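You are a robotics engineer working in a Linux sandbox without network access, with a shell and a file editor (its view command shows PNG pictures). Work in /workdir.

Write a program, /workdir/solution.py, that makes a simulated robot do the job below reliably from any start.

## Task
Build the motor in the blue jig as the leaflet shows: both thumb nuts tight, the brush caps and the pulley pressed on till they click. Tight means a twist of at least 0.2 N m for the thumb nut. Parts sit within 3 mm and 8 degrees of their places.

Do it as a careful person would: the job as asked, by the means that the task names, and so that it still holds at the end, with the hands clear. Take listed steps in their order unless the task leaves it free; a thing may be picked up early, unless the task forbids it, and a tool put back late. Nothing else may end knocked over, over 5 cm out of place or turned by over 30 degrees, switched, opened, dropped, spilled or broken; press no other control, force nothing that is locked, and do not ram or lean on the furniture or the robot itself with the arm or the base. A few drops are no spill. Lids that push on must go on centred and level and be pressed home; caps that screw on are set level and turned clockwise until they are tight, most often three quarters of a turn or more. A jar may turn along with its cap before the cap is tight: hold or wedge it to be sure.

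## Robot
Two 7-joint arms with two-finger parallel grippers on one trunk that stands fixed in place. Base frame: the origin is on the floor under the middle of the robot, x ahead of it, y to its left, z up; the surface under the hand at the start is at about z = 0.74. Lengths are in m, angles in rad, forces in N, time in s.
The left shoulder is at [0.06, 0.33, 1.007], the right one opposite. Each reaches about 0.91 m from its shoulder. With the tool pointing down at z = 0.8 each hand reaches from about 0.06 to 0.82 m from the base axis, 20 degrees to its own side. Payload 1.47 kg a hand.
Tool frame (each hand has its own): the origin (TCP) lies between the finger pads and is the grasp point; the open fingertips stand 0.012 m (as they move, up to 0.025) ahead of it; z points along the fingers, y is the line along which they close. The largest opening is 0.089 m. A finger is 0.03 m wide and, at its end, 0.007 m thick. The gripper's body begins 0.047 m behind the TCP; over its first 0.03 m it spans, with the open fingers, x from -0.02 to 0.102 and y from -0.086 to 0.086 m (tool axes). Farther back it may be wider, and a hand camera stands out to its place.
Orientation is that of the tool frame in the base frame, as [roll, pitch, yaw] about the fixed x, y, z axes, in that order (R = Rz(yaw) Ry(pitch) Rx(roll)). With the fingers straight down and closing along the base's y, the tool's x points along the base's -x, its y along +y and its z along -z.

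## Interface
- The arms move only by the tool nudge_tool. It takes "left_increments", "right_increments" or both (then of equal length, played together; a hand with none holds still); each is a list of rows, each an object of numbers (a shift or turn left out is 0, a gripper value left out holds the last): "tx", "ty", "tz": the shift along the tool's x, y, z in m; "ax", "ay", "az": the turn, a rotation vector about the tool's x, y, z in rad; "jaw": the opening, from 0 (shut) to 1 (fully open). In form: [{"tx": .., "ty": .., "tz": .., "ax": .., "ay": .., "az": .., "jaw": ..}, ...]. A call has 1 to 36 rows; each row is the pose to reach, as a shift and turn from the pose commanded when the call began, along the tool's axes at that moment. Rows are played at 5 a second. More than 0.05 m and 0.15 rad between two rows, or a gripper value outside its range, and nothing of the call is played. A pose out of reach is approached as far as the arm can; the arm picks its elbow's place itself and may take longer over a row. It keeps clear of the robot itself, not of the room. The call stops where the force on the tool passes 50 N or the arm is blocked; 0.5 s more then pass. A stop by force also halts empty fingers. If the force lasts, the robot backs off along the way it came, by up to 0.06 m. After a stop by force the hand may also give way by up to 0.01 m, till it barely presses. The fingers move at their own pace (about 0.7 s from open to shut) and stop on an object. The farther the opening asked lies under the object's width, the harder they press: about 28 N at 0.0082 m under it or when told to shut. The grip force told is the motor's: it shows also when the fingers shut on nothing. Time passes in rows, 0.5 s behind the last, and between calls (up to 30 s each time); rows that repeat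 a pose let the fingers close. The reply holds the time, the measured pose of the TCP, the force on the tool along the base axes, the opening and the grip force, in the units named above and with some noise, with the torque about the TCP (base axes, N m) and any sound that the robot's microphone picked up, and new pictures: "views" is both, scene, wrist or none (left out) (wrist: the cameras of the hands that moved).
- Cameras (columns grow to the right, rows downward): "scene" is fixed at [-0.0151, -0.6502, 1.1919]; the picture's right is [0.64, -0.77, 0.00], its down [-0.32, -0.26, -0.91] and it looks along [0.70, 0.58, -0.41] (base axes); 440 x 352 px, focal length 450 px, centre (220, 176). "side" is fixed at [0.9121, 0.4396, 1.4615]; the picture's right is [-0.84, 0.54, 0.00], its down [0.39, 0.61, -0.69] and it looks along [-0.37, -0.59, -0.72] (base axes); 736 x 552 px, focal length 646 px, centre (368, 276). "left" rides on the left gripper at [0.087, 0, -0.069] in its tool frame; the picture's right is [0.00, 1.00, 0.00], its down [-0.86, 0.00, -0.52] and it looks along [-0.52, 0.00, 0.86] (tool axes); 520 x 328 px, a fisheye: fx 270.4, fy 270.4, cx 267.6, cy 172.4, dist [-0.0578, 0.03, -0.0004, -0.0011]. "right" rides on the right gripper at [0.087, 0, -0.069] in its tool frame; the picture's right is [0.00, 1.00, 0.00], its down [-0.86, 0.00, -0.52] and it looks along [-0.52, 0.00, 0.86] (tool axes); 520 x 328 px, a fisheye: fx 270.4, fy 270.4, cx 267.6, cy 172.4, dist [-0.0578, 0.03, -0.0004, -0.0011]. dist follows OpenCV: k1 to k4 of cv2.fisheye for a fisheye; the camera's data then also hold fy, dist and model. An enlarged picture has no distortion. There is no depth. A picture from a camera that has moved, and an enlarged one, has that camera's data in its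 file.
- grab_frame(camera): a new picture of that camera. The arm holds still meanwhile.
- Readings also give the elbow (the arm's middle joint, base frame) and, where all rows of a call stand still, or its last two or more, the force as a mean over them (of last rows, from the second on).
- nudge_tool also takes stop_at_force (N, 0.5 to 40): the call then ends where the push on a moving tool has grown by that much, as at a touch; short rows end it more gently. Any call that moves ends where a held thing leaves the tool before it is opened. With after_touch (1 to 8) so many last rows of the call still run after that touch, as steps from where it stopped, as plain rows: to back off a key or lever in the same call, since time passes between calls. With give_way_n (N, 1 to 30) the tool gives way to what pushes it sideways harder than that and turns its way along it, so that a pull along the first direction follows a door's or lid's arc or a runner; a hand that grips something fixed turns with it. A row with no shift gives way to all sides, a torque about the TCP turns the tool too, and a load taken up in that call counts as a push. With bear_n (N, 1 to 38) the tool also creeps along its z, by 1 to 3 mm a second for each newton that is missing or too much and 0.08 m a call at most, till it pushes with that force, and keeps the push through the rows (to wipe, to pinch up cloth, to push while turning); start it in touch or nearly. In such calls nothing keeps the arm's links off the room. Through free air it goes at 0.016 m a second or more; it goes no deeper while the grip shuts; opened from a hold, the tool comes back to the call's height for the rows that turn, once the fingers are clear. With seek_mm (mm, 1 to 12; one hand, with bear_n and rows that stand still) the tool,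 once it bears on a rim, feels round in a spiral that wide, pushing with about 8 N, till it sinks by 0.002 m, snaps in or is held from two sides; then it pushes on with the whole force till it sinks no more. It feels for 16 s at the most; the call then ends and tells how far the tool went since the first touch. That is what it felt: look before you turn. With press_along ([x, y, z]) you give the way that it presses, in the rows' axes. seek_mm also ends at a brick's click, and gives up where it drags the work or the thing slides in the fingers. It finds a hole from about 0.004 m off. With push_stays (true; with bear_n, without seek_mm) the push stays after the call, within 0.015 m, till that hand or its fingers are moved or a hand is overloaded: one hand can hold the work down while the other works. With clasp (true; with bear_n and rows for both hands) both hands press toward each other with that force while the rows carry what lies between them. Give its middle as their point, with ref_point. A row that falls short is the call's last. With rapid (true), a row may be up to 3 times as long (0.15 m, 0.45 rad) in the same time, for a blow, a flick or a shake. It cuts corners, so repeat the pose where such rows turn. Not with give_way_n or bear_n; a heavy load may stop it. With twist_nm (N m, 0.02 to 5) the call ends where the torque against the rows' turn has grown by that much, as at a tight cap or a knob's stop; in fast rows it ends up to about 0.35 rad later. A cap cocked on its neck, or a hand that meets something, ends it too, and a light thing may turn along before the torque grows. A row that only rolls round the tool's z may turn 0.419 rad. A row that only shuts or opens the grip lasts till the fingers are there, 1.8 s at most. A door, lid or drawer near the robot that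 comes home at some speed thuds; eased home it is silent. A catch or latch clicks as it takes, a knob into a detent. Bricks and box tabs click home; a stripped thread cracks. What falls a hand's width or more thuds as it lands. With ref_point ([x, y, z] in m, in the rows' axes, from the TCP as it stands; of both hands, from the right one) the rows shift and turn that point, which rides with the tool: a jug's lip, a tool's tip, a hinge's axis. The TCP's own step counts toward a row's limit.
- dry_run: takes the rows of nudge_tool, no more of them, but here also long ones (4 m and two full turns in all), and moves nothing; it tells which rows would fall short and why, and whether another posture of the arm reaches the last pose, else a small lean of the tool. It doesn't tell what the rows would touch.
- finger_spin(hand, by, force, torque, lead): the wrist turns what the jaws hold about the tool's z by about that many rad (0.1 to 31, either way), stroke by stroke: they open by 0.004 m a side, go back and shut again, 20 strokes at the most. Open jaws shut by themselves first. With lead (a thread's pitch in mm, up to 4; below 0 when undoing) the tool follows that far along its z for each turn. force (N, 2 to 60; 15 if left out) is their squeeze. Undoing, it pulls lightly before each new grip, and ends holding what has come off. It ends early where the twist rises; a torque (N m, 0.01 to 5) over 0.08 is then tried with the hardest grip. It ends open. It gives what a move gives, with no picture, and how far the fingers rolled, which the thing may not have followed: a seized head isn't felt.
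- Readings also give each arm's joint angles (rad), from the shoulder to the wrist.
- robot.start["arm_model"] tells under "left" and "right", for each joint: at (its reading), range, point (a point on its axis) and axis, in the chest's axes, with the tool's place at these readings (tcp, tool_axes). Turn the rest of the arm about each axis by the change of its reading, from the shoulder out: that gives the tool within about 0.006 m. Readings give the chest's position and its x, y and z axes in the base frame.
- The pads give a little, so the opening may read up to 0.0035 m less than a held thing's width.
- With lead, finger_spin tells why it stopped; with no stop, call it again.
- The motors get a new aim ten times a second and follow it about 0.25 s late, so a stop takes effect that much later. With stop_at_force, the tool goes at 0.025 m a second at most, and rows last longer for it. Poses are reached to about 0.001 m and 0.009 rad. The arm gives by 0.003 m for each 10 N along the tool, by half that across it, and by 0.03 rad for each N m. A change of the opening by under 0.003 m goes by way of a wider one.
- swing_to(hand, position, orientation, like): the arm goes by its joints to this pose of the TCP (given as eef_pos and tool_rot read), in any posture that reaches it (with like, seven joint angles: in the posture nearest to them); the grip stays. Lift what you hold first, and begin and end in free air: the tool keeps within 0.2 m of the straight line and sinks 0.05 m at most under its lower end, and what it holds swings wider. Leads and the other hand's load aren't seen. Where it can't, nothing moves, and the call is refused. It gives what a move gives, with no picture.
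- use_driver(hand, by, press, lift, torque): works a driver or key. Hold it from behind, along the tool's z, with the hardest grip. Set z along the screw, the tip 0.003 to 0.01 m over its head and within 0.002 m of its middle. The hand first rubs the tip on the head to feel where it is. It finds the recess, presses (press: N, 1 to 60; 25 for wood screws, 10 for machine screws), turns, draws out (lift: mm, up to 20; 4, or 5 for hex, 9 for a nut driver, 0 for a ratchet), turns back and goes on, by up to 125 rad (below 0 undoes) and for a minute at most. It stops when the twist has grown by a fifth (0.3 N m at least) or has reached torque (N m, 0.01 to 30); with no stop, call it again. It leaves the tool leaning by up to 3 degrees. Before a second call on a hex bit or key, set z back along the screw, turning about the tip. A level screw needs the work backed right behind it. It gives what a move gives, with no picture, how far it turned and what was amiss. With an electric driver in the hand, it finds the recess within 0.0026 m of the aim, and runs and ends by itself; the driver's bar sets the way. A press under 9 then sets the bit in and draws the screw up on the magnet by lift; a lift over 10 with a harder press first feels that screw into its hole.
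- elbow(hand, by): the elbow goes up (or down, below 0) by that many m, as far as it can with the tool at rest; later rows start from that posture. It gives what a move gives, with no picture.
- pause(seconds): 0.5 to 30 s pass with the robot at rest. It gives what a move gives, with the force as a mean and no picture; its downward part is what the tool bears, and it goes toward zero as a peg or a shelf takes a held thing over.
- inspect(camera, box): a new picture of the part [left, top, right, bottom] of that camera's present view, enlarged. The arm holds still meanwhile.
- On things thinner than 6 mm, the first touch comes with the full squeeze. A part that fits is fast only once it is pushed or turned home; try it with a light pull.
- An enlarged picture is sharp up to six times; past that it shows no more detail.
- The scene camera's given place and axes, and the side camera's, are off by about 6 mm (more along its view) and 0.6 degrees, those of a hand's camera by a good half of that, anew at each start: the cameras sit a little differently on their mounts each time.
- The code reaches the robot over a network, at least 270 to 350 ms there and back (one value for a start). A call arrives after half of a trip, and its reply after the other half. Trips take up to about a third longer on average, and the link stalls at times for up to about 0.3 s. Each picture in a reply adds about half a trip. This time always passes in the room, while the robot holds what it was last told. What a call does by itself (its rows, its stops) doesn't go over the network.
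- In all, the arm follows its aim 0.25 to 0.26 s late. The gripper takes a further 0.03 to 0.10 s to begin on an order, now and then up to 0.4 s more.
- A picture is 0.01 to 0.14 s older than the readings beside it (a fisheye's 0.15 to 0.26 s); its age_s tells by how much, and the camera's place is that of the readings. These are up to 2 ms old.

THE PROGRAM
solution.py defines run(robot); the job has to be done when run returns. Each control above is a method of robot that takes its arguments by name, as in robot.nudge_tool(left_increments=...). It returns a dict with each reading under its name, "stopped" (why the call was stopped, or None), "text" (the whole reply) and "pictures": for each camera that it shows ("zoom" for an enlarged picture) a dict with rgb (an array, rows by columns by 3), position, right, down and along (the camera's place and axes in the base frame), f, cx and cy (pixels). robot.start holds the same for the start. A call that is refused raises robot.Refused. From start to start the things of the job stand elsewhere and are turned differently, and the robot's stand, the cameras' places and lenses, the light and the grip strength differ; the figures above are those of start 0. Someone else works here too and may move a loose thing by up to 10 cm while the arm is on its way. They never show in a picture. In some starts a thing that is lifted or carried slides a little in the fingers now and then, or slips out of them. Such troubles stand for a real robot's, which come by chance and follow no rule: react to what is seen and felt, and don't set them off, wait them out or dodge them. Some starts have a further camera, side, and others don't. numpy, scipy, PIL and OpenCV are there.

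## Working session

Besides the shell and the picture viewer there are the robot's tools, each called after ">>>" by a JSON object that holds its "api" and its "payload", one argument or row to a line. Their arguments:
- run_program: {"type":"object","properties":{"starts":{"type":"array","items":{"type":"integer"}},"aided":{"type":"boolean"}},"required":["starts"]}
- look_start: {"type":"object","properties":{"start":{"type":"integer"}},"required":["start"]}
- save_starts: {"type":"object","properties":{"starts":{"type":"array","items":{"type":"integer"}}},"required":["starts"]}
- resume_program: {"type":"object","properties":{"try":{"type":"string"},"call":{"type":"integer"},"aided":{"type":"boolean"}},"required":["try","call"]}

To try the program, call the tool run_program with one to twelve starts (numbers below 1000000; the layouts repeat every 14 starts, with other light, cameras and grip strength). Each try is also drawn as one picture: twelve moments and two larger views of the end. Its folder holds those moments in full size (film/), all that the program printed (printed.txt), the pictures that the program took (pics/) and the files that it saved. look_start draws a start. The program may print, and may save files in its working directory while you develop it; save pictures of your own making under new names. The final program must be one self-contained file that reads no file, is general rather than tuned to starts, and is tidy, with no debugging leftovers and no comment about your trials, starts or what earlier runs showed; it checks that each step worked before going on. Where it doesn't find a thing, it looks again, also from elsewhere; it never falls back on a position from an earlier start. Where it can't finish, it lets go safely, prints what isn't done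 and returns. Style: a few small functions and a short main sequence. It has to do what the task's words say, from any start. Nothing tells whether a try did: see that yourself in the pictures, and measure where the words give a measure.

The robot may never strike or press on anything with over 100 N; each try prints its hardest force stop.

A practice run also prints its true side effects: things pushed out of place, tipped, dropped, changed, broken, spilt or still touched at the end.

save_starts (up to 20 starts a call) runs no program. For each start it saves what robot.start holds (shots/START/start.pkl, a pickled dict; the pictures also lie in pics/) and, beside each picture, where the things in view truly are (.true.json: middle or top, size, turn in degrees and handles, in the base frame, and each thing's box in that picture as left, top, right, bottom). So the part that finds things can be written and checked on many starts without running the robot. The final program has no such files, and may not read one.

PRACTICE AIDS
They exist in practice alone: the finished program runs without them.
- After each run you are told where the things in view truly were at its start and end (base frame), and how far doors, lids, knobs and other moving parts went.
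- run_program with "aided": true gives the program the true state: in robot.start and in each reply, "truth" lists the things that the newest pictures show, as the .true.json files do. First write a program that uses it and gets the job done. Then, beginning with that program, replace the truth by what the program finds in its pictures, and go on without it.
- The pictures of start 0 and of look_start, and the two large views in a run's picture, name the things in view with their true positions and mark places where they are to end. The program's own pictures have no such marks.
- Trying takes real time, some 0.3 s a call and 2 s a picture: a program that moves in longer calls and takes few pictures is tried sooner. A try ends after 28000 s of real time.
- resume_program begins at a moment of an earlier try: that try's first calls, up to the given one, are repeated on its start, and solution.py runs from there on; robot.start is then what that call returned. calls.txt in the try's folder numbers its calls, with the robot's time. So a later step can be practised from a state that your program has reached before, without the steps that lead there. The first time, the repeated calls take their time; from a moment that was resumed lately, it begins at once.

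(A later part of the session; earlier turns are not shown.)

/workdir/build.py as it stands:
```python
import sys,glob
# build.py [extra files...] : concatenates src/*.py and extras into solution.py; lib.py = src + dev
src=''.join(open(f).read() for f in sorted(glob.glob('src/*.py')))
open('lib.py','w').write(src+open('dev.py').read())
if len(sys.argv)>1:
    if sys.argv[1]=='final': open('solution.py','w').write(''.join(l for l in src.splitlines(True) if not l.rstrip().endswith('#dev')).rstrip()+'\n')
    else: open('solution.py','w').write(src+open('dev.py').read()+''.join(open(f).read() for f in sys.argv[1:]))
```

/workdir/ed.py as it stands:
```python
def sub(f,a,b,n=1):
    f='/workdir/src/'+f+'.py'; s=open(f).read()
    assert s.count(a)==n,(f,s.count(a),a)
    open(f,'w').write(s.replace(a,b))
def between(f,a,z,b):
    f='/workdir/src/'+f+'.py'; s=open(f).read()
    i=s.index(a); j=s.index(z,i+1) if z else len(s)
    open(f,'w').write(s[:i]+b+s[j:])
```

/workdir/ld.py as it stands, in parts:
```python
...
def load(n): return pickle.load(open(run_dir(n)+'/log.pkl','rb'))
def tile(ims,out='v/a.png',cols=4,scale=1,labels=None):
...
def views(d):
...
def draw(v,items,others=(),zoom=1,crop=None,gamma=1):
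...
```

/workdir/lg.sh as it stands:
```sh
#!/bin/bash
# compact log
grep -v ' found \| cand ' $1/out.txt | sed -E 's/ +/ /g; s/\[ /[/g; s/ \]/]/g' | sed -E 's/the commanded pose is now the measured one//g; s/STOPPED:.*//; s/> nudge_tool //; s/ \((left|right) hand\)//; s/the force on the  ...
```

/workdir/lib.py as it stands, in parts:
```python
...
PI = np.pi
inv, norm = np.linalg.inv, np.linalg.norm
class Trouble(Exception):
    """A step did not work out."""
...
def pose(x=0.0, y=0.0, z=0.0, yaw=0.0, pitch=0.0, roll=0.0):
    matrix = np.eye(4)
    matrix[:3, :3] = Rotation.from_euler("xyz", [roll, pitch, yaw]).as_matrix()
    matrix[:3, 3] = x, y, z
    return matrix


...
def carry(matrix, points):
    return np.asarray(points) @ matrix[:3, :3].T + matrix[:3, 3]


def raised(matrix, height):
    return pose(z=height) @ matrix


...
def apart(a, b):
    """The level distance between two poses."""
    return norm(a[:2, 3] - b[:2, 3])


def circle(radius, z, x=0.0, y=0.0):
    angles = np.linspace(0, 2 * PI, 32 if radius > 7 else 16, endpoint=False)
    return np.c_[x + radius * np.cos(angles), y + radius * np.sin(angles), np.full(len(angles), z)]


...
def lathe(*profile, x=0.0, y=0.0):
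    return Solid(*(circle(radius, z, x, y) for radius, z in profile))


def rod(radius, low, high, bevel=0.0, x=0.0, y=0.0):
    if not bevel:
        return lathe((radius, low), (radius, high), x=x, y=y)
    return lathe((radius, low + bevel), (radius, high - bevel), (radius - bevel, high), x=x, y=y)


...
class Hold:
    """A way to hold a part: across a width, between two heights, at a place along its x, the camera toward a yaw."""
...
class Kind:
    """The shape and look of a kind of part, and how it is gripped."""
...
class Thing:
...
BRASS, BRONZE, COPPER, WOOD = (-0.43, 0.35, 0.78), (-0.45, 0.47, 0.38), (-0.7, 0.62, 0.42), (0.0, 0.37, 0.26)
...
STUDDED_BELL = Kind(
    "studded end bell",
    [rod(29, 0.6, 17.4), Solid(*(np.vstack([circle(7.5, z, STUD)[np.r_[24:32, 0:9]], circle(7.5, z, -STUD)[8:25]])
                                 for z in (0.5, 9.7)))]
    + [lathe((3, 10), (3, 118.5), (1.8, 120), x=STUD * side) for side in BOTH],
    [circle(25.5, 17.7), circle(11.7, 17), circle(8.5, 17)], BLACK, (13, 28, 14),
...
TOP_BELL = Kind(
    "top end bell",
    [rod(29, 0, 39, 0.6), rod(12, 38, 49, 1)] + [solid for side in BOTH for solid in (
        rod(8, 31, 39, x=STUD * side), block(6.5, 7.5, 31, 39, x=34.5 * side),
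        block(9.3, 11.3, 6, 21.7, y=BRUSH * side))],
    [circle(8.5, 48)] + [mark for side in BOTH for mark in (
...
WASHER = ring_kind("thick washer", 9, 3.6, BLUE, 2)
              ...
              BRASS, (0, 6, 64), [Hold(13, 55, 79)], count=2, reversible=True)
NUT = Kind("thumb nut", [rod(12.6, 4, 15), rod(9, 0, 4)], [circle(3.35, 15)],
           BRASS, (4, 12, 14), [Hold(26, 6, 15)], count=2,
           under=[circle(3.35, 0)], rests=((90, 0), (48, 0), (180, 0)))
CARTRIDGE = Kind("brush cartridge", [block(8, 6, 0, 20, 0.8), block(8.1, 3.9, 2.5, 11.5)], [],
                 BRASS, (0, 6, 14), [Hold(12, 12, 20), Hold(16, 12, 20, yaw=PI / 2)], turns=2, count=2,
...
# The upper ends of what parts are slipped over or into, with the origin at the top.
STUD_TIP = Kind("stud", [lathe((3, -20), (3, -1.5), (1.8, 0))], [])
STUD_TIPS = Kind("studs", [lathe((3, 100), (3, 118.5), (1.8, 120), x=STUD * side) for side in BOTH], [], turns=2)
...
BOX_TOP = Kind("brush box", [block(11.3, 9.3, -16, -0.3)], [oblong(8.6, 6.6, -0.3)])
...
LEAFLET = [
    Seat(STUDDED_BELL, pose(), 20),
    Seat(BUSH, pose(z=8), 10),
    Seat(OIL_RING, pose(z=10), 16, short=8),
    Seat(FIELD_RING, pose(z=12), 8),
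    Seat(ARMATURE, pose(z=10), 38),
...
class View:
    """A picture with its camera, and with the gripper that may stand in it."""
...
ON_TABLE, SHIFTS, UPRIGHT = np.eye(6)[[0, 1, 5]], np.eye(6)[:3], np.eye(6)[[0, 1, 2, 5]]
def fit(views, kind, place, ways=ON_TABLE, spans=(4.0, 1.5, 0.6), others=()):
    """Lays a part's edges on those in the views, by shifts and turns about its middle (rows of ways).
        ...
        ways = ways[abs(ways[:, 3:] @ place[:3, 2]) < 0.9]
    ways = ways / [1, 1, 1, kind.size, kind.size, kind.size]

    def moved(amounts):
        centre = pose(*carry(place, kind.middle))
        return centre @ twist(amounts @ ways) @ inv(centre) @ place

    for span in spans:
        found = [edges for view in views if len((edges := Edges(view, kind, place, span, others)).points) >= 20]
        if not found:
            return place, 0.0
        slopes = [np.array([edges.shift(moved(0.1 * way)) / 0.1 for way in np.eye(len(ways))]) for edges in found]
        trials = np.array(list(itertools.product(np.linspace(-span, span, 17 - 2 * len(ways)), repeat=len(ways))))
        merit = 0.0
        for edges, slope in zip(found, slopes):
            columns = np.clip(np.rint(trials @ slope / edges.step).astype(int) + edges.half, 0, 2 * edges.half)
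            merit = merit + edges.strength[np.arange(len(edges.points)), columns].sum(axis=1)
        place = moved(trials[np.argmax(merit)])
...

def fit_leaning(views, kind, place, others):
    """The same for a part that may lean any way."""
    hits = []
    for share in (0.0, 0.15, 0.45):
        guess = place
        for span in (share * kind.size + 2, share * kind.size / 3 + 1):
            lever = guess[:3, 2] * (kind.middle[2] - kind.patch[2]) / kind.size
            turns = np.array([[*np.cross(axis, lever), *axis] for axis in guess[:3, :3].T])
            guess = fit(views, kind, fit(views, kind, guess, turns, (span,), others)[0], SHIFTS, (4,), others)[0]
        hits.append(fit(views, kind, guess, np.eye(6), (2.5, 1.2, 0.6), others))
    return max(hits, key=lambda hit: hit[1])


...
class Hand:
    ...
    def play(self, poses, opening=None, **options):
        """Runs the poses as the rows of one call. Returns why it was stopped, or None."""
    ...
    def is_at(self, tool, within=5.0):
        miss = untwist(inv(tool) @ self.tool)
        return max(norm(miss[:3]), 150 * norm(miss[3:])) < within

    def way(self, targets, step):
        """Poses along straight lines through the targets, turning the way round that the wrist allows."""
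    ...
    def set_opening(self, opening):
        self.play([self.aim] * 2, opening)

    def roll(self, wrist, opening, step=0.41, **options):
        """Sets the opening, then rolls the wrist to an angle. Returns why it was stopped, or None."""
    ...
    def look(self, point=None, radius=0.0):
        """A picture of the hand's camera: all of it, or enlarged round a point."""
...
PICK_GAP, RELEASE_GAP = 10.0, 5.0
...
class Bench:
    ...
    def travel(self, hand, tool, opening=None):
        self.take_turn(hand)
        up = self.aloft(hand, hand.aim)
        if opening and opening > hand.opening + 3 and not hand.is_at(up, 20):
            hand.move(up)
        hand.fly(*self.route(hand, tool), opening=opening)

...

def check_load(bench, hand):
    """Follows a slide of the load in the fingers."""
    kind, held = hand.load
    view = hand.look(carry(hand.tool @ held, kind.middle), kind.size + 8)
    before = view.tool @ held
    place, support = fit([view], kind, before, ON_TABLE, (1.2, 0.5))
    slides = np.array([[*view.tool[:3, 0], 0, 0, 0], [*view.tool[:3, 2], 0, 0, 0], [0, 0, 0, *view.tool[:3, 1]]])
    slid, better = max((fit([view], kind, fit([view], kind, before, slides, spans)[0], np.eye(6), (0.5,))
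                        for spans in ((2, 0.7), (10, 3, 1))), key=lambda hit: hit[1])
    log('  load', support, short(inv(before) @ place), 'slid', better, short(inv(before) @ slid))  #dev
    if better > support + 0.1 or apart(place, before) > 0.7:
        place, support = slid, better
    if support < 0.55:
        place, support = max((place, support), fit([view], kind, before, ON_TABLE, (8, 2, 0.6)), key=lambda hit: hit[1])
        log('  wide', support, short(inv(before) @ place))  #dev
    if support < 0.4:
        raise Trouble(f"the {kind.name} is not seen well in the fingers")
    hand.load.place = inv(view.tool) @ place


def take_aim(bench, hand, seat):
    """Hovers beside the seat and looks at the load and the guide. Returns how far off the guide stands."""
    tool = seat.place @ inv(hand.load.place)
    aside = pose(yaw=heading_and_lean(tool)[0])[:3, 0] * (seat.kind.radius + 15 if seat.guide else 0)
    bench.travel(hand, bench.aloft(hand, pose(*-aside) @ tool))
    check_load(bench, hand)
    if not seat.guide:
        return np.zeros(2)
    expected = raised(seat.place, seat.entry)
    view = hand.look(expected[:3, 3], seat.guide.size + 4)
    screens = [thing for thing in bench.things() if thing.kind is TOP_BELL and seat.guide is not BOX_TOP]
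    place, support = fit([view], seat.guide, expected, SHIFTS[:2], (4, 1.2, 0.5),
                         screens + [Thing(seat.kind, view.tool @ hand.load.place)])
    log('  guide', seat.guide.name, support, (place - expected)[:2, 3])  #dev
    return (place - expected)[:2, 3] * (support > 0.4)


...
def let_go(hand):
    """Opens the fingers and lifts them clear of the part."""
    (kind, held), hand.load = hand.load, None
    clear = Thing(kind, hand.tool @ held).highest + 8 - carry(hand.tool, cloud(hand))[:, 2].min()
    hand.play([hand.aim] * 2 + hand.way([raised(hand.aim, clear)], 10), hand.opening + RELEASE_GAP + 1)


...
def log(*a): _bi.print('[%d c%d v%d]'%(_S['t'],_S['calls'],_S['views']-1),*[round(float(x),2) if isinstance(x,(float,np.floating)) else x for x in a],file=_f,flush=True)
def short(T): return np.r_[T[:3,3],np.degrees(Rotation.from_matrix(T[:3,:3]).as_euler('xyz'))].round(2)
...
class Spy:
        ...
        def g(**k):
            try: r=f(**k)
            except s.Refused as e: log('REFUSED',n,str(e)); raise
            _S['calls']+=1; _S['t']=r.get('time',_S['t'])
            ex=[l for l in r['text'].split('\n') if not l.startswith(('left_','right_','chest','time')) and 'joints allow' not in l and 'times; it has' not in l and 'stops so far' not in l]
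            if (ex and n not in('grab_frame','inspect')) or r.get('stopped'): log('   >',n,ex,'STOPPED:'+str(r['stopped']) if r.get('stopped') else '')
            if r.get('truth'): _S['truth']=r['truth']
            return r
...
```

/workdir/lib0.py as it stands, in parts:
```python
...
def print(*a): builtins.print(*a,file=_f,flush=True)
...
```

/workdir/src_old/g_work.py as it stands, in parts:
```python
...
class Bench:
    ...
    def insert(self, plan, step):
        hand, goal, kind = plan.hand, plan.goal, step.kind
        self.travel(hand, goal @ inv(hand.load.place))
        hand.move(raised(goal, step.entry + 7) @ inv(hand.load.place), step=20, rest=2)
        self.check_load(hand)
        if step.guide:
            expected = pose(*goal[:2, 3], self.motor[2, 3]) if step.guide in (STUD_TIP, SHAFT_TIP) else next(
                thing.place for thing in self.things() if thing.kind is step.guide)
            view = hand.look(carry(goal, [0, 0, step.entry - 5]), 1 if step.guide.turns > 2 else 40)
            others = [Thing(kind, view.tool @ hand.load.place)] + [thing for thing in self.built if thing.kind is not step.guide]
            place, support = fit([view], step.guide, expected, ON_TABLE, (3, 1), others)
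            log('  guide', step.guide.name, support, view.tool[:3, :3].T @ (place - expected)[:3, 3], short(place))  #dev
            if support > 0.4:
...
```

```bash
cd /workdir && export OMP_NUM_THREADS=1 && cat > t5.py <<'E'
from ex import *
V=views('runs/021_start54'); ims=[]
grip=pose(-46,0,112.68,PI/2,0,PI)
for n in (37,38,39,40):
    v=V[n]; P=v.tool@inv(grip); ims.append(draw(v,[(STUDDED_BELL,P)],gamma=.6))
tile(ims,cols=4,scale=.75)
E
python3 t5.py; grep -h " load " runs/021_*/out.txt runs/020_*/out.txt runs/019_*/out.txt| sed -E 's/[][]/ /g' | awk '{n++; if($5<0.62||$13-$5>0.1)print $5,$13,"|",$14,$15,$16,$17,$18,$19} END{print n}' | paste - - -
```

```text
0.78 0.94 | -0.13 -0.21 -0.57 -0.48 -0.63 0.01	0.45 0.68 | 0.57 -0.01 -2.04 0.04 -0.49 0.72	0.57 0.71 | -0.58 -1.09 0.41 -0.76 0.94 -0.01
0.53 0.68 | -2.26 -1.61 -3.1 -0.94 0.35 -0.02	0.61 0.6 | 0.16 0.03 0. 0.04 -0.17 0.02	0.68 0.83 | -1.38 0.36 -2.44 0.17 -0.54 -0.
0.57 0.59 | 0.43 0.11 0.17 0.14 -0.35 -0.01	0.52 0.85 | -0.22 1.93 -1.73 0.09 -0.07 2.22	0.66 0.84 | -1.66 -0.34 -0.73 -0.44 1.35 0.03
0.61 0.6 | 0.31 0.09 0.14 0.13 -0.23 -0.06	0.45 0.83 | 1.46 -0. -18.29 0.02 -0.75 0.18	0.78 0.94 | 0.65 -0.04 0.94 -0.24 0.38 -0.
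0.65 0.81 | 0.64 -0.78 -0.41 -0.47 -1.08 0.01	0.61 0.67 | 0.61 -0.01 0.46 0.04 -0.27 0.04	0.85 0.96 | -0.53 0.38 0.26 0.2 2.42 -1.89
0.69 0.91 | 0.48 0.05 -1.99 0.17 1.72 -0.13	0.72 0.85 | -0.32 -0.61 -0.23 -0.51 0.03 -0.	0.61 0.82 | -3.96 0.11 -1.29 1. 2.34 0.14
0.81 0.92 | 0.57 0.02 0.71 0.11 1.85 0.01	0.39 0.67 | -1.14 5.47 -15.45 -0.21 0.32 1.09	0.42 0.55 | -0.51 0.97 -3.3 -3.62 0.3 0.03
0.41 0.47 | -1.2 0.17 2.09 -1.05 0.63 -0.16	0.48 0.67 | -1.16 -4.42 0.14 -2.11 0.59 -0.28	0.66 0.85 | -0.2 1.08 0.12 0.84 0.28 0.02
0.39 0.67 | 0.33 -0.03 -6.55 0.13 -0.73 -0.	0.58 0.81 | 0. -0.79 -1.65 -0.62 -1.3 0.01	0.67 0.87 | -2.1 -0.34 -2.13 -0.61 -0.72 0.
0.46 0.51 | -0.13 0.06 -1.24 0.15 -0.17 0.56	0.85 0.97 | 1.13 -0.01 1.06 -0.02 1.78 0.11	0.81 1.0 | 0.72 -0.08 0.98 -0.77 -2.82 0.1
0.72 0.89 | -1.28 0.23 -2.87 0.35 -0.91 -0.01	0.61 0.65 | 0.48 -0.01 0.29 0.04 -0.34 0.05	0.73 0.9 | -2.33 -0.35 -3.58 -0.25 0.3 -0.
0.76 0.93 | -1.19 -0.25 -0.76 -0.34 0.19 -0.	0.83 0.96 | -0.38 0.02 -2.18 0.08 0.59 -0.	0.58 0.58 | -0.87 0.84 -2.05 0.51 0.36 0.
0.74 0.95 | -1.34 0.56 -0.71 0.55 0.32 0.01	0.61 0.88 | 0.28 0.32 -8.34 -0.62 -0.23 -1.96	0.63 0.96 | 0.37 -0.02 2.94 0.05 1.45 0.01
0.72 0.87 | 1.35 -0.66 2.09 -3.01 1.15 -0.06	0.58 0.84 | 2. -0.34 3.2 4.86 -3.7 -0.34	0.58 0.68 | 1.04 0.03 0.73 -0. -0.07 -0.
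0.69 0.79 | -2. 0.1 -3.58 0.11 0.2 0.	0.62 0.77 | -0.56 -0.74 -2.26 -0.66 -0.93 0.01	0.61 0.73 | -0.51 0.1 -4.12 -4.17 40.71 1.04
0.41 0.83 | -8.15 0.07 8.3 0.38 28.77 0.12	0.54 0.62 | -6.64 -0.35 3.17 -0.99 21.3 1.36	0.46 0.69 | -3.01 0.04 -3.49 0.23 0.13 0.
0.63 0.74 | 0.8 -1.13 -1.42 -0.98 -1.48 0.04	0.69 0.87 | -1.24 -0.64 -1.27 -0.57 0.08 -0.	0.65 0.82 | -5.14 0.54 -3.84 2.54 -4.36 -0.54
0.32 0.67 | 2.56 0.28 -8.91 0.43 -1.1 -0.01	0.63 0.83 | 0.01 -1.04 0.08 -1.18 0.02 0.	325
```

View /workdir/v/a.png

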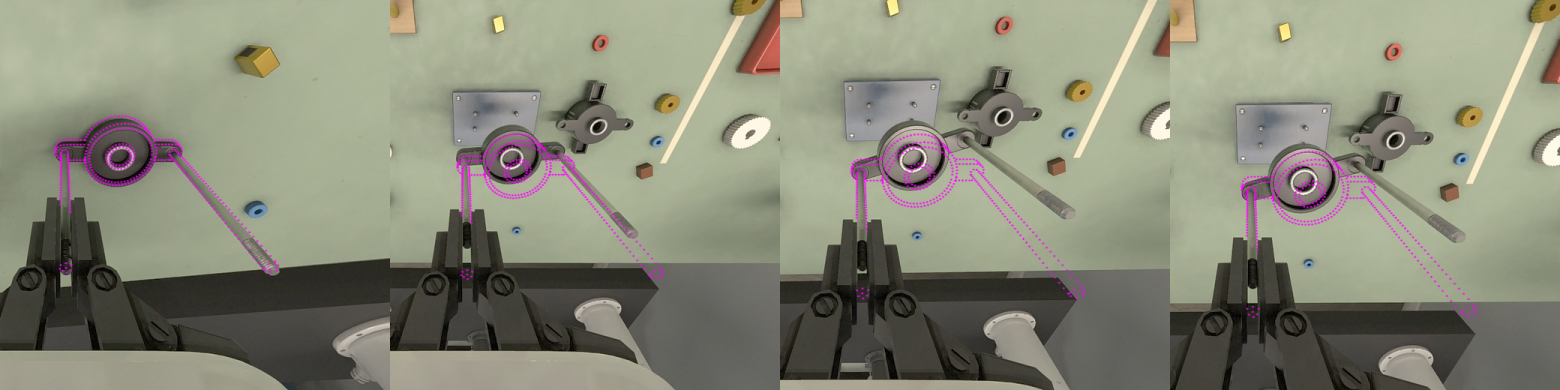

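```bash
cd /workdir && export OMP_NUM_THREADS=1 && cat > e1.py <<'E'
from ed import *
between('b_parts','NUT = Kind(','CARTRIDGE = ','''NUT = Kind("thumb nut", [lathe((7, 0), (8, 1), (8, 5)), rod(12.7, 5, 15)], [circle(3.35, 15)],
           BRASS, (4, 12, 14), [Hold(26, 6, 15)], count=2,
           under=[circle(3.35, 1)], rests=((90, 0), (45, 0), (180, 0)))
''')
sub('b_parts','STUD_TIP = Kind("stud", [lathe((3, -20), (3, -1.5), (1.8, 0))], [])','STUD_TIP = Kind("stud", [lathe((3, -25), (3, -1.5), (1.8, 0))], [])')
sub('d_hand','''        self.play([self.aim] * 2, opening)

''','''        """Shuts the fingers, or opens them and waits till they are there."""
        for _ in range(3):
            self.play([self.aim] * 2, opening)
            if self.opening > opening - 2:
                return

''')
sub('g_bench','if opening and opening > hand.opening + 3 and not hand.is_at(up, 20):','if opening and abs(opening - hand.opening) > 3 and not hand.is_at(up, 20):')
between('h_work','def check_load','def take_aim','''def check_load(hand):
    """Follows a slide or a swivel of the load in the fingers."""
    kind, held = hand.load
    view = hand.look(carry(hand.tool @ held, kind.middle), kind.size + 8)
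    before, (x, y, z, tcp) = view.tool @ held, view.tool[:3].T
    slides = np.array([[*x, 0, 0, 0], [*z, 0, 0, 0], [0, 0, 0, *y]])
    swivels = np.array([*slides[:2], [*np.cross(z, carry(before, kind.middle) - tcp) / kind.size, *z]])

    def followed(guess, ways, spans):
        return fit([view], kind, fit([view], kind, guess, ways, spans)[0], np.eye(6), (0.5,))

    place, support = fit([view], kind, before, ON_TABLE, (1.2, 0.5))
    slid, better = best_of(followed(before, slides, (2, 0.7)), followed(before, slides, (10, 3, 1)))
    log('  load', support, short(inv(before) @ place), 'slid', better, short(inv(before) @ slid))  #dev
    if max(support, better) < 0.75:
        far, still_better = best_of(followed(raised(before, -kind.height / 6), slides, (8, 2.5, 0.8)),
                                    followed(before, swivels, (kind.size / 3, 4, 1.5)), followed(before, ON_TABLE, (8, 2)))
        log('  wide', still_better, short(inv(before) @ far))  #dev
        slid, better = best_of((slid, better), (far, still_better - 0.07))
    if better > support + 0.1 or apart(place, before) > 0.7:
        place, support = slid, better
    if support < 0.4:
        raise Trouble(f"the {kind.name} is not seen well in the fingers")
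    hand.load.place = inv(view.tool) @ place


''')
sub('h_work','check_load(bench, hand)','check_load(hand)')
sub('c_view','''def fit_leaning(''','''def best_of(*hits):
    """Of several results of fit, the one that the views bear out best."""
    return max(hits, key=lambda hit: hit[1])


def fit_leaning(''')
sub('c_view','''others))
    return max(hits, key=lambda hit: hit[1])''','''others))
    return best_of(*hits)''')
sub('h_work','''    hand.play([hand.aim] * 2 + hand.way([raised(hand.aim, clear)], 10), hand.opening + RELEASE_GAP + 1)
''','''    hand.set_opening(hand.opening + RELEASE_GAP + 1)
    hand.play(hand.way([raised(hand.aim, clear)], 10))
''')
E
python3 e1.py && python3 build.py && cat > t5.py <<'E'
from ex import *
V=views('runs/021_start54'); ims=[]
grip=pose(-46,0,112.68,PI/2,0,PI)
class H: pass
h=H(); h.load=Thing(STUDDED_BELL,inv(grip)@pose(-0.04,-1.11,1.12))
for n in (38,39,40,41):
    v=V[n]; h.tool=v.tool; h.look=lambda *a:v; t=time.time(); check_load(h); print(time.time()-t)
E
python3 t5.py
cat > t6.py <<'E'
# offline: all recorded guide views
from ex import *
def guides(d):
    V=None
    for l in open(d+'/out.txt'):
        if ' STEP ' in l: step=l
        if ' guide ' in l:
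            V=V or views(d); c,n=map(int,re.match(r'\[\d+ c(\d+) v(\d+)',l).groups())
            f=max((f for f in glob.glob(d+'/state*.pkl') if int(re.search(r'state(\d+)',f)[1])<=c),key=lambda f:int(re.search(r'state(\d+)',f)[1]))
            S=pickle.load(open(f,'rb')); seat=LEAFLET[S['built']]
            if not seat.guide or 'socket' in l: continue
            yield V[n],S['motor'],S['built'],l
if __name__=='__main__':
    G=[]
    for d in sorted(glob.glob('runs/021_*')):
        G+=[(d[-2:],dict(rgb=u8(v.rgb),f=v.focal,cx=v.centre[0]+.5,cy=v.centre[1]+.5),v.camera,v.tool,m,k,l) for v,m,k,l in guides(d)]
    pickle.dump(G,open('v/guides.pkl','wb')); print(len(G))
E
python3 t6.py
```

```text
[0 c0 v-1]   load 0.4 [-0.82 -0.6  -0.    0.   -0.   -0.6 ] slid 0.67 [ -1.22   5.52 -14.98  -0.3    0.34   1.23]
[0 c0 v-1]   wide 0.91 [ -1.02   2.81 -22.92  -0.29   0.28   4.49]
0.5100390911102295
[0 c0 v-1]   load 0.45 [ 0.61  0.69 -0.   -0.    0.    0.18] slid 0.54 [-0.37  1.11  1.51 -6.79  0.63 -0.08]
[0 c0 v-1]   wide 0.54 [ 0.55  1.98 -4.65  0.1  -0.41 17.75]
0.3942081928253174
[0 c0 v-1]   load 0.49 [-1.89 -0.7  -0.06  0.    0.03 -0.47] slid 0.61 [-0.48 -3.01  3.45 -1.21  0.26 -0.31]
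[0 c0 v-1]   wide 0.89 [-0.51 -2.38  4.11  0.43 -1.19 11.92]
0.3935573101043701
[0 c0 v-1]   load 0.5 [-0.07 -0.57 -0.02 -0.01  0.03 -0.71] slid 0.89 [-1.3  -4.11 -0.69 -1.55  0.96 -0.71]
0.15990495681762695
143
```

```bash
cd /workdir && export OMP_NUM_THREADS=1 && cat > t7.py <<'E'
from ex import *
G=pickle.load(open('v/guides.pkl','rb')); rng=np.random.default_rng(0); R={}
for d,pic,cam,tool,m,k,l in G:
    v=View(pic,cam,tool,20); seat=LEAFLET[k]; E=raised(m@seat.place,seat.entry); g=seat.guide
    built=[Thing(s.kind,m@s.place) for s in LEAFLET[:k]]
    scr=[t for t in built if t.kind in (TOP_BELL,WASHER) and g is not BOX_TOP]
    P,s=best_of(*(fit([v],g,E,SHIFTS[:2],sp,scr) for sp in ((1,.5),(2.5,1,.5))))
    out=[]
    for name,f in (('4',lambda E:fit([v],g,E,SHIFTS[:2],(4,1.2,.5),scr)),('2.5',lambda E:fit([v],g,E,SHIFTS[:2],(2.5,1,.5),scr)),('best',lambda E:best_of(*(fit([v],g,E,SHIFTS[:2],(sp,.8,.5),scr) for sp in (1.5,3))))):
        for r in (0,2):
            a=rng.uniform(0,7); Q,q=f(E if r==0 else pose(r*np.cos(a),r*np.sin(a))@P)
            R.setdefault((g.name,name,r),[]).append((apart(P,Q),q))
    if s<.8 or apart(P,E)>1.7: print(d,seat.kind.name,round(s,2),(P-E)[:2,3],l.strip()[-32:])
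for k,a in R.items():
    a=np.array(a); bad=a[:,0]>.7; print(k,len(a),bad.sum(),a[bad,1].round(2))
E
python3 t7.py
```

```text
46 brush cartridge 0.43 [-1.99 -1.81] ide brush box 0.41 [-3.96 -1.83]
46 brush cartridge 0.0 [-0.98  0.9 ] uide brush box 0.0 [-3.74 -3.01]
47 brush cartridge 0.78 [-0.82 -0.68] ide brush box 0.77 [ 1.73 -3.05]
47 brush cartridge 0.5 [-0.54 -0.43] ide brush box 0.52 [-0.49 -0.42]
48 brush cartridge 0.59 [-0.72  0.19] uide brush box 0.6 [-0.72  0.19]
50 brush cartridge 0.78 [ 0.54 -2.06] ide brush box 0.81 [ 0.55 -1.77]
50 brush cartridge 0.55 [-0.35 -0.12] ide brush box 0.52 [-0.35 -0.13]
52 brush cartridge 0.58 [-0.16 -0.23] ide brush box 0.58 [-0.17 -0.23]
53 brush cartridge 0.59 [-0.36 -0.14] uide brush box 0.6 [-0.34 -0.15]
54 thrust collar 0.91 [0.31 2.01] 3]   guide shaft 0.9 [0.3  2.01]
54 bronze bush 0.97 [ 1.76 -0.5 ]   guide shaft 0.96 [ 1.74 -0.51]
54 thumb nut 0.91 [-1.76  0.47]    guide stud 0.66 [ 4.41 -2.42]
55 brush cartridge 0.62 [-0.42  0.22] guide brush box 0.62 [-0.4  0.2]
56 thumb nut 0.98 [-1.74  0.14]    guide stud 0.88 [-1.77  0.14]
56 brush cartridge 0.57 [ 0.21 -0.49] ide brush box 0.51 [ 0.15 -0.48]
56 brush cartridge 0.56 [-0.37 -0.33] ide brush box 0.56 [-0.36 -0.33]
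57 thumb nut 0.99 [-1.68 -0.3 ] ]   guide stud 0.7 [ 4.77 -3.24]
57 thumb nut 0.98 [-1.44  1.09] 8]   guide stud 0.88 [0.33 0.59]
57 brush cartridge 0.61 [ 0.23 -0.08] uide brush box 0.6 [ 0.2  -0.08]
58 brush cartridge 0.91 [-1.08  1.33] guide brush box 0.87 [1.25 1.47]
58 brush cartridge 0.61 [-0.42  0.03] ide brush box 0.61 [-0.42  0.03]
('shaft', '4', 0) 33 0 []
('shaft', '4', 2) 33 0 []
('shaft', '2.5', 0) 33 0 []
('shaft', '2.5', 2) 33 4 [0.81 0.92 0.79 0.81]
('shaft', 'best', 0) 33 0 []
('shaft', 'best', 2) 33 1 [0.84]
('stud', '4', 0) 72 1 [0.91]
('stud', '4', 2) 72 5 [0.61 0.7  0.36 0.53 0.63]
('stud', '2.5', 0) 72 0 []
('stud', '2.5', 2) 72 0 []
('stud', 'best', 0) 72 0 []
('stud', 'best', 2) 72 0 []
('brush box', '4', 0) 20 4 [0.45 0.01 0.78 0.88]
('brush box', '4', 2) 20 5 [0.45 0.01 0.78 0.86 0.89]
('brush box', '2.5', 0) 20 4 [0.   0.72 0.86 0.91]
('brush box', '2.5', 2) 20 5 [0.44 0.   0.79 0.87 0.87]
('brush box', 'best', 0) 20 5 [0.44 0.   0.77 0.91 0.92]
('brush box', 'best', 2) 20 5 [0.45 0.   0.78 0.91 0.89]
('cartridge', '4', 0) 18 0 []
('cartridge', '4', 2) 18 0 []
('cartridge', '2.5', 0) 18 0 []
('cartridge', '2.5', 2) 18 0 []
('cartridge', 'best', 0) 18 0 []
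('cartridge', 'best', 2) 18 0 []
```

```bash
cd /workdir && export OMP_NUM_THREADS=1 && cat > t8.py <<'E'
from ex import *
G=pickle.load(open('v/guides.pkl','rb')); ims=[];lab=[]
for d,pic,cam,tool,m,k,l in G:
    v=View(pic,cam,tool,12); seat=LEAFLET[k]; E=raised(m@seat.place,seat.entry); g=seat.guide
    if g is BOX_TOP and d in('47','50','58','53','55','56'): ims.append(draw(v,[(g,E)],gamma=.6)); lab.append(d+l.strip()[-20:])
tile(ims,cols=6,scale=.55,labels=lab)
E
python3 t8.py; for d in 47 50 58; do ./lg.sh runs/021_start$d | grep -A9 -m1 "STEP brush cart" | tail -n 6| cut -c1-150; done
```

```text
[889 c366 v119] load 0.74 [-0.25 0.03 0. -0. -0. -0.44] slid 0.82 [0.67 -0.1 0.33 -0.33 -2.4 0.35]
[889 c367 v120] guide brush box 0.77 [1.73 -3.05]
[896 c369 v120] down -0.7 [-0.53 0.56] [-1.3 1.9 2.1]
[901 c372 v121] motor 0.69 [-0.33 -0.92 -0.92]
[901 c372 v121] sits 0.6 [-0.63 0.09 2.19]
[901 c372 v121] STEP brush cartridge right 3.44 grip [-10. 36.92 0. 0.] from [621. -53. 740. 0. 0. 57.] to [524. 56. 820. 0. 0. -1.] real 2491
[774 c329 v106] load 0.8 [-0.16 -0.02 0. 0. 0. 0.04] slid 0.8 [-0.26 -0.43 -0.48 -1.03 -2.25 1.15]
[774 c330 v107] guide brush box 0.81 [0.55 -1.77]
[780 c332 v107] down -0.2 [0.18 -0.18] [-2.4 -0.3 3.9]
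[785 c335 v108] motor 0.65 [0.35 -0.89 -0.69]
[785 c335 v108] sits 0.57 [-0.97 0.18 1.47]
[785 c335 v108] STEP brush cartridge right 3.66 grip [-10. 36.92 0. 0.] from [691. -128. 740. 0. 0. 130.] to [524. -144. 820. 0. 0. -1.] real 2083
[830 c344 v106] load 0.89 [0.02 -0.02 -0. 0. -0. 0.22] slid 0.84 [-0.43 -0.08 -0.73 -0.18 -1.98 0.25]
[830 c345 v107] guide brush box 0.87 [1.25 1.47]
[837 c347 v107] ["row 12: F
[837 c347 v107] down -0.2 [0.42 0.15] [-3.4 -0.2 1.2]
[841 c350 v108] motor 0.81 [-0.58 -0.92 0.14]
[841 c350 v108] sits 0.77 [-0.98 -0.27 0.14]
```

View /workdir/v/a.png

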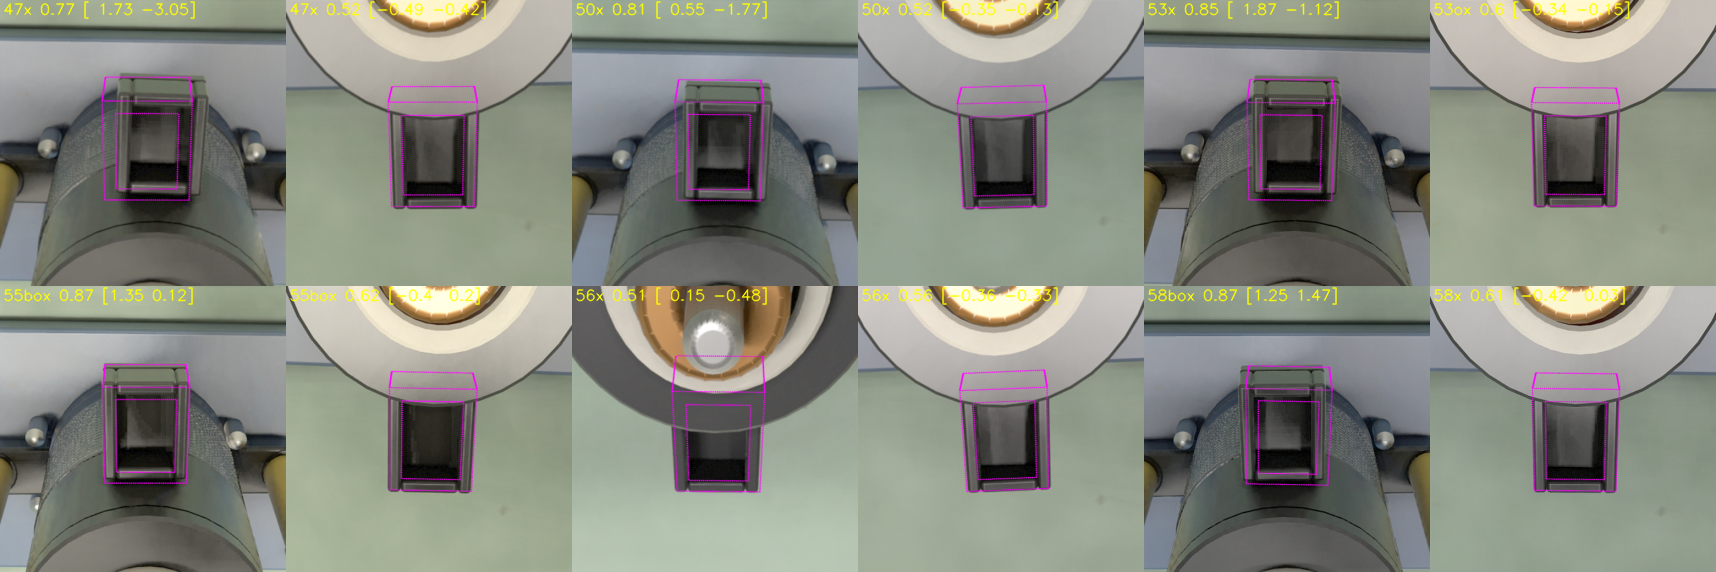

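```bash
cd /workdir && for d in runs/01[79]_* runs/02*; do ./lg.sh $d | awk -v d=${d: -2} '/STEP/{k=$5" "$6} / down /{if(w!=""){print d,k,"from",l,w,"seek",s,"then",$5; w=""} l=$5} /went:/{w=$0; sub(/.*went: /,"",w); sub(/\].*/,"]",w); if($0~/sank/)w=w" sank"} / seek /{s=$5}'; done | cut -c1-150
```

```text
38 brush cartridge from 8.4 [-0.0001, -0.0002, -0.0085] sank seek -0.4 then -0.4
40 thick washer from 22.4 [-0.0018, -0.0021, -0.0228] sank seek -0.3 then -0.3
40 thick washer from 5.0 [-0.0003, -0.0005, -0.0009] seek -1.1 then -1.1
40 brush cartridge from 8.2 [-0.0002, 0.0007, -0.0083] sank seek -0.4 then -0.3
40 brush cartridge from 8.1 [-0.0008, -0.0003, -0.0085] sank seek -0.4 then -0.3
41 studded end from 9.51 [-0.0009, 0.0001, -0.0097] sank seek -0.29 then -0.09
41 bronze bush from 8.4 [-0.001, -0.0003, -0.0088] sank seek -0.4 then -0.2
41 field ring from 4.2 [-0.0031, 0.0019, -0.0049] sank seek -0.8 then -0.5
41 top end from 7.8 [-0.0008, -0.0006, -0.0055] sank seek 0.8 then 0.7
41 oil ring from 9.6 [0.0025, 0.0027, -0.0101] sank seek -0.3 then -0.2
49 field ring from 5.4 [-0.0021, -0.002, -0.0002] sank seek 5.0 then 0.39
49 oil ring from 8.1 [0.001, -0.0008, -0.0012] seek -1.7 then -1.7
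42 oil ring from 14.0 [0.0002, -0.0005, -0.0069] sank seek 7.1 then 6.9
43 oil ring from 10.44 [-0.0001, -0.0014, 0.0] seek 10.44 then 10.44
43 oil ring from 10.44 [-0.0001, -0.0009, 0.0] seek 10.24 then 10.34
43 oil ring from 10.34 [0.0003, -0.0025, 0.0001] seek 10.24 then 2.68
43 oil ring from 10.11 [0.0001, 0.0024, -0.0009] seek 9.01 then 10.21
43 oil ring from 10.21 [0.0027, 0.0026, -0.0006] sank seek 9.51 then 10.11
43 oil ring from 10.11 [0.0014, 0.0009, -0.0009] seek 9.01 then 3.48
43 armature left from 4.1 [0.0031, -0.0003, -0.0012] seek 2.8 then 0.54
43 oil ring from 13.5 [0.0001, -0.002, -0.0026] seek 11.0 then 10.6
43 oil ring from 10.6 [0.0003, -0.0025, -0.0018] seek 8.8 then 8.8
44 bronze bush from 10.0 [-0.005, 0.0005, -0.0108] sank seek -0.9 then -0.5
44 oil ring from 14.1 [-0.0007, -0.0008, -0.0081] sank seek 6.0 then 6.0
44 field ring from 9.4 [0.0009, -0.0001, -0.0034] seek 6.1 then 5.5
44 field ring from 5.5 [0.0025, 0.0, -0.0016] sank seek 4.1 then 0.31
44 oil ring from 9.9 [0.0005, 0.0009, -0.0085] sank seek 0.0 then -0.2
45 field ring from 10.8 [-0.0012, -0.0008, -0.0015] seek 9.5 then 0.34
46 field ring from 4.3 [0.0007, 0.0002, -0.0041] sank seek 0.1 then -0.5
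46 bronze bush from 7.9 [-0.0018, -0.0006, -0.0014] seek -1.6 then -1.6
46 brush cartridge from 6.7 [0.0022, 0.002, -0.0012] seek 5.1 then 4.2
46 brush cartridge from 4.2 [-0.0004, -0.0004, 0.0] seek 2.9 then -4.4
47 bronze bush from 8.5 [-0.0004, 0.0012, -0.0088] sank seek -0.3 then -0.3
47 top end from 3.1 [-0.0037, 0.0013, 0.0] sank seek -0.2 then -0.4
47 oil ring from 9.8 [0.0, 0.0007, -0.0098] sank seek -0.2 then -0.2
47 bronze bush from 9.8 [-0.0022, -0.0009, -0.0101] sank seek -0.2 then -0.5
48 oil ring from 7.7 [0.0016, -0.0002, -0.0001] seek -0.4 then -0.6
50 brush cartridge from 7.9 [-0.0011, 0.0003, -0.0083] sank seek -0.6 then -0.5
52 bronze bush from 8.1 [-0.0025, -0.0007, -0.0019] sank seek -2.1 then -2.0
52 oil ring from 8.6 [-0.0008, 0.0013, -0.0008] seek -0.9 then -0.9
53 bronze bush from 8.6 [-0.0004, -0.0005, -0.0086] sank seek -0.4 then -0.4
53 field ring from 3.3 [-0.0003, 0.0031, -0.0001] seek -0.0 then -0.3
53 brush cartridge from 7.99 [-0.0011, -0.0006, -0.0086] sank seek -0.71 then -0.71
54 studded end from 18.21 [-0.0019, -0.0011, -0.0026] seek 15.71 then 15.11
54 studded end from 15.11 [0.0026, 0.0013, -0.0017] seek 12.11 then 12.81
54 studded end from 10.65 [0.0025, -0.001, -0.0003] seek 10.35 then 10.53
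54 studded end from 10.53 [-0.0002, -0.0008, -0.001] seek 9.33 then -1.71
54 thick washer from 20.7 [-0.0023, 0.0003, -0.0012] seek -1.9 then -2.1
54 thumb nut from 14.7 [0.005, 0.0013, -0.0187] sank seek -4.0 then -1.6
55 bronze bush from 8.5 [-0.0008, -0.0003, -0.0087] sank seek -0.3 then -0.2
55 thick washer from 4.9 [-0.0006, -0.0004, -0.0055] sank seek -0.3 then -0.6
56 brush cartridge from 7.9 [-0.001, -0.0002, -0.0085] sank seek -0.5 then -0.4
57 field ring from 3.7 [-0.0001, 0.0005, -0.0008] seek -0.8 then -0.9
57 thumb nut from 13.4 [-0.0032, -0.0024, -0.0013] seek 4.3 then 4.3
57 thumb nut from 14.9 [0.0026, -0.006, -0.0055] sank seek 9.4 then 8.6
57 thumb nut from 8.6 [0.0022, 0.0031, -0.0058] sank seek 2.6 then 3.4
57 brush cartridge from 8.5 [-0.0008, -0.0017, -0.0088] sank seek -0.4 then -0.8
58 bronze bush from 8.2 [-0.0007, -0.0007, -0.0022] seek -2.2 then -2.2
58 armature right from 29.8 [0.0003, 0.0002, -0.0143] sank seek -0.1 then -0.2
58 brush cartridge from 8.2 [-0.001, 0.0, -0.0086] sank seek -0.4 then -0.3
```

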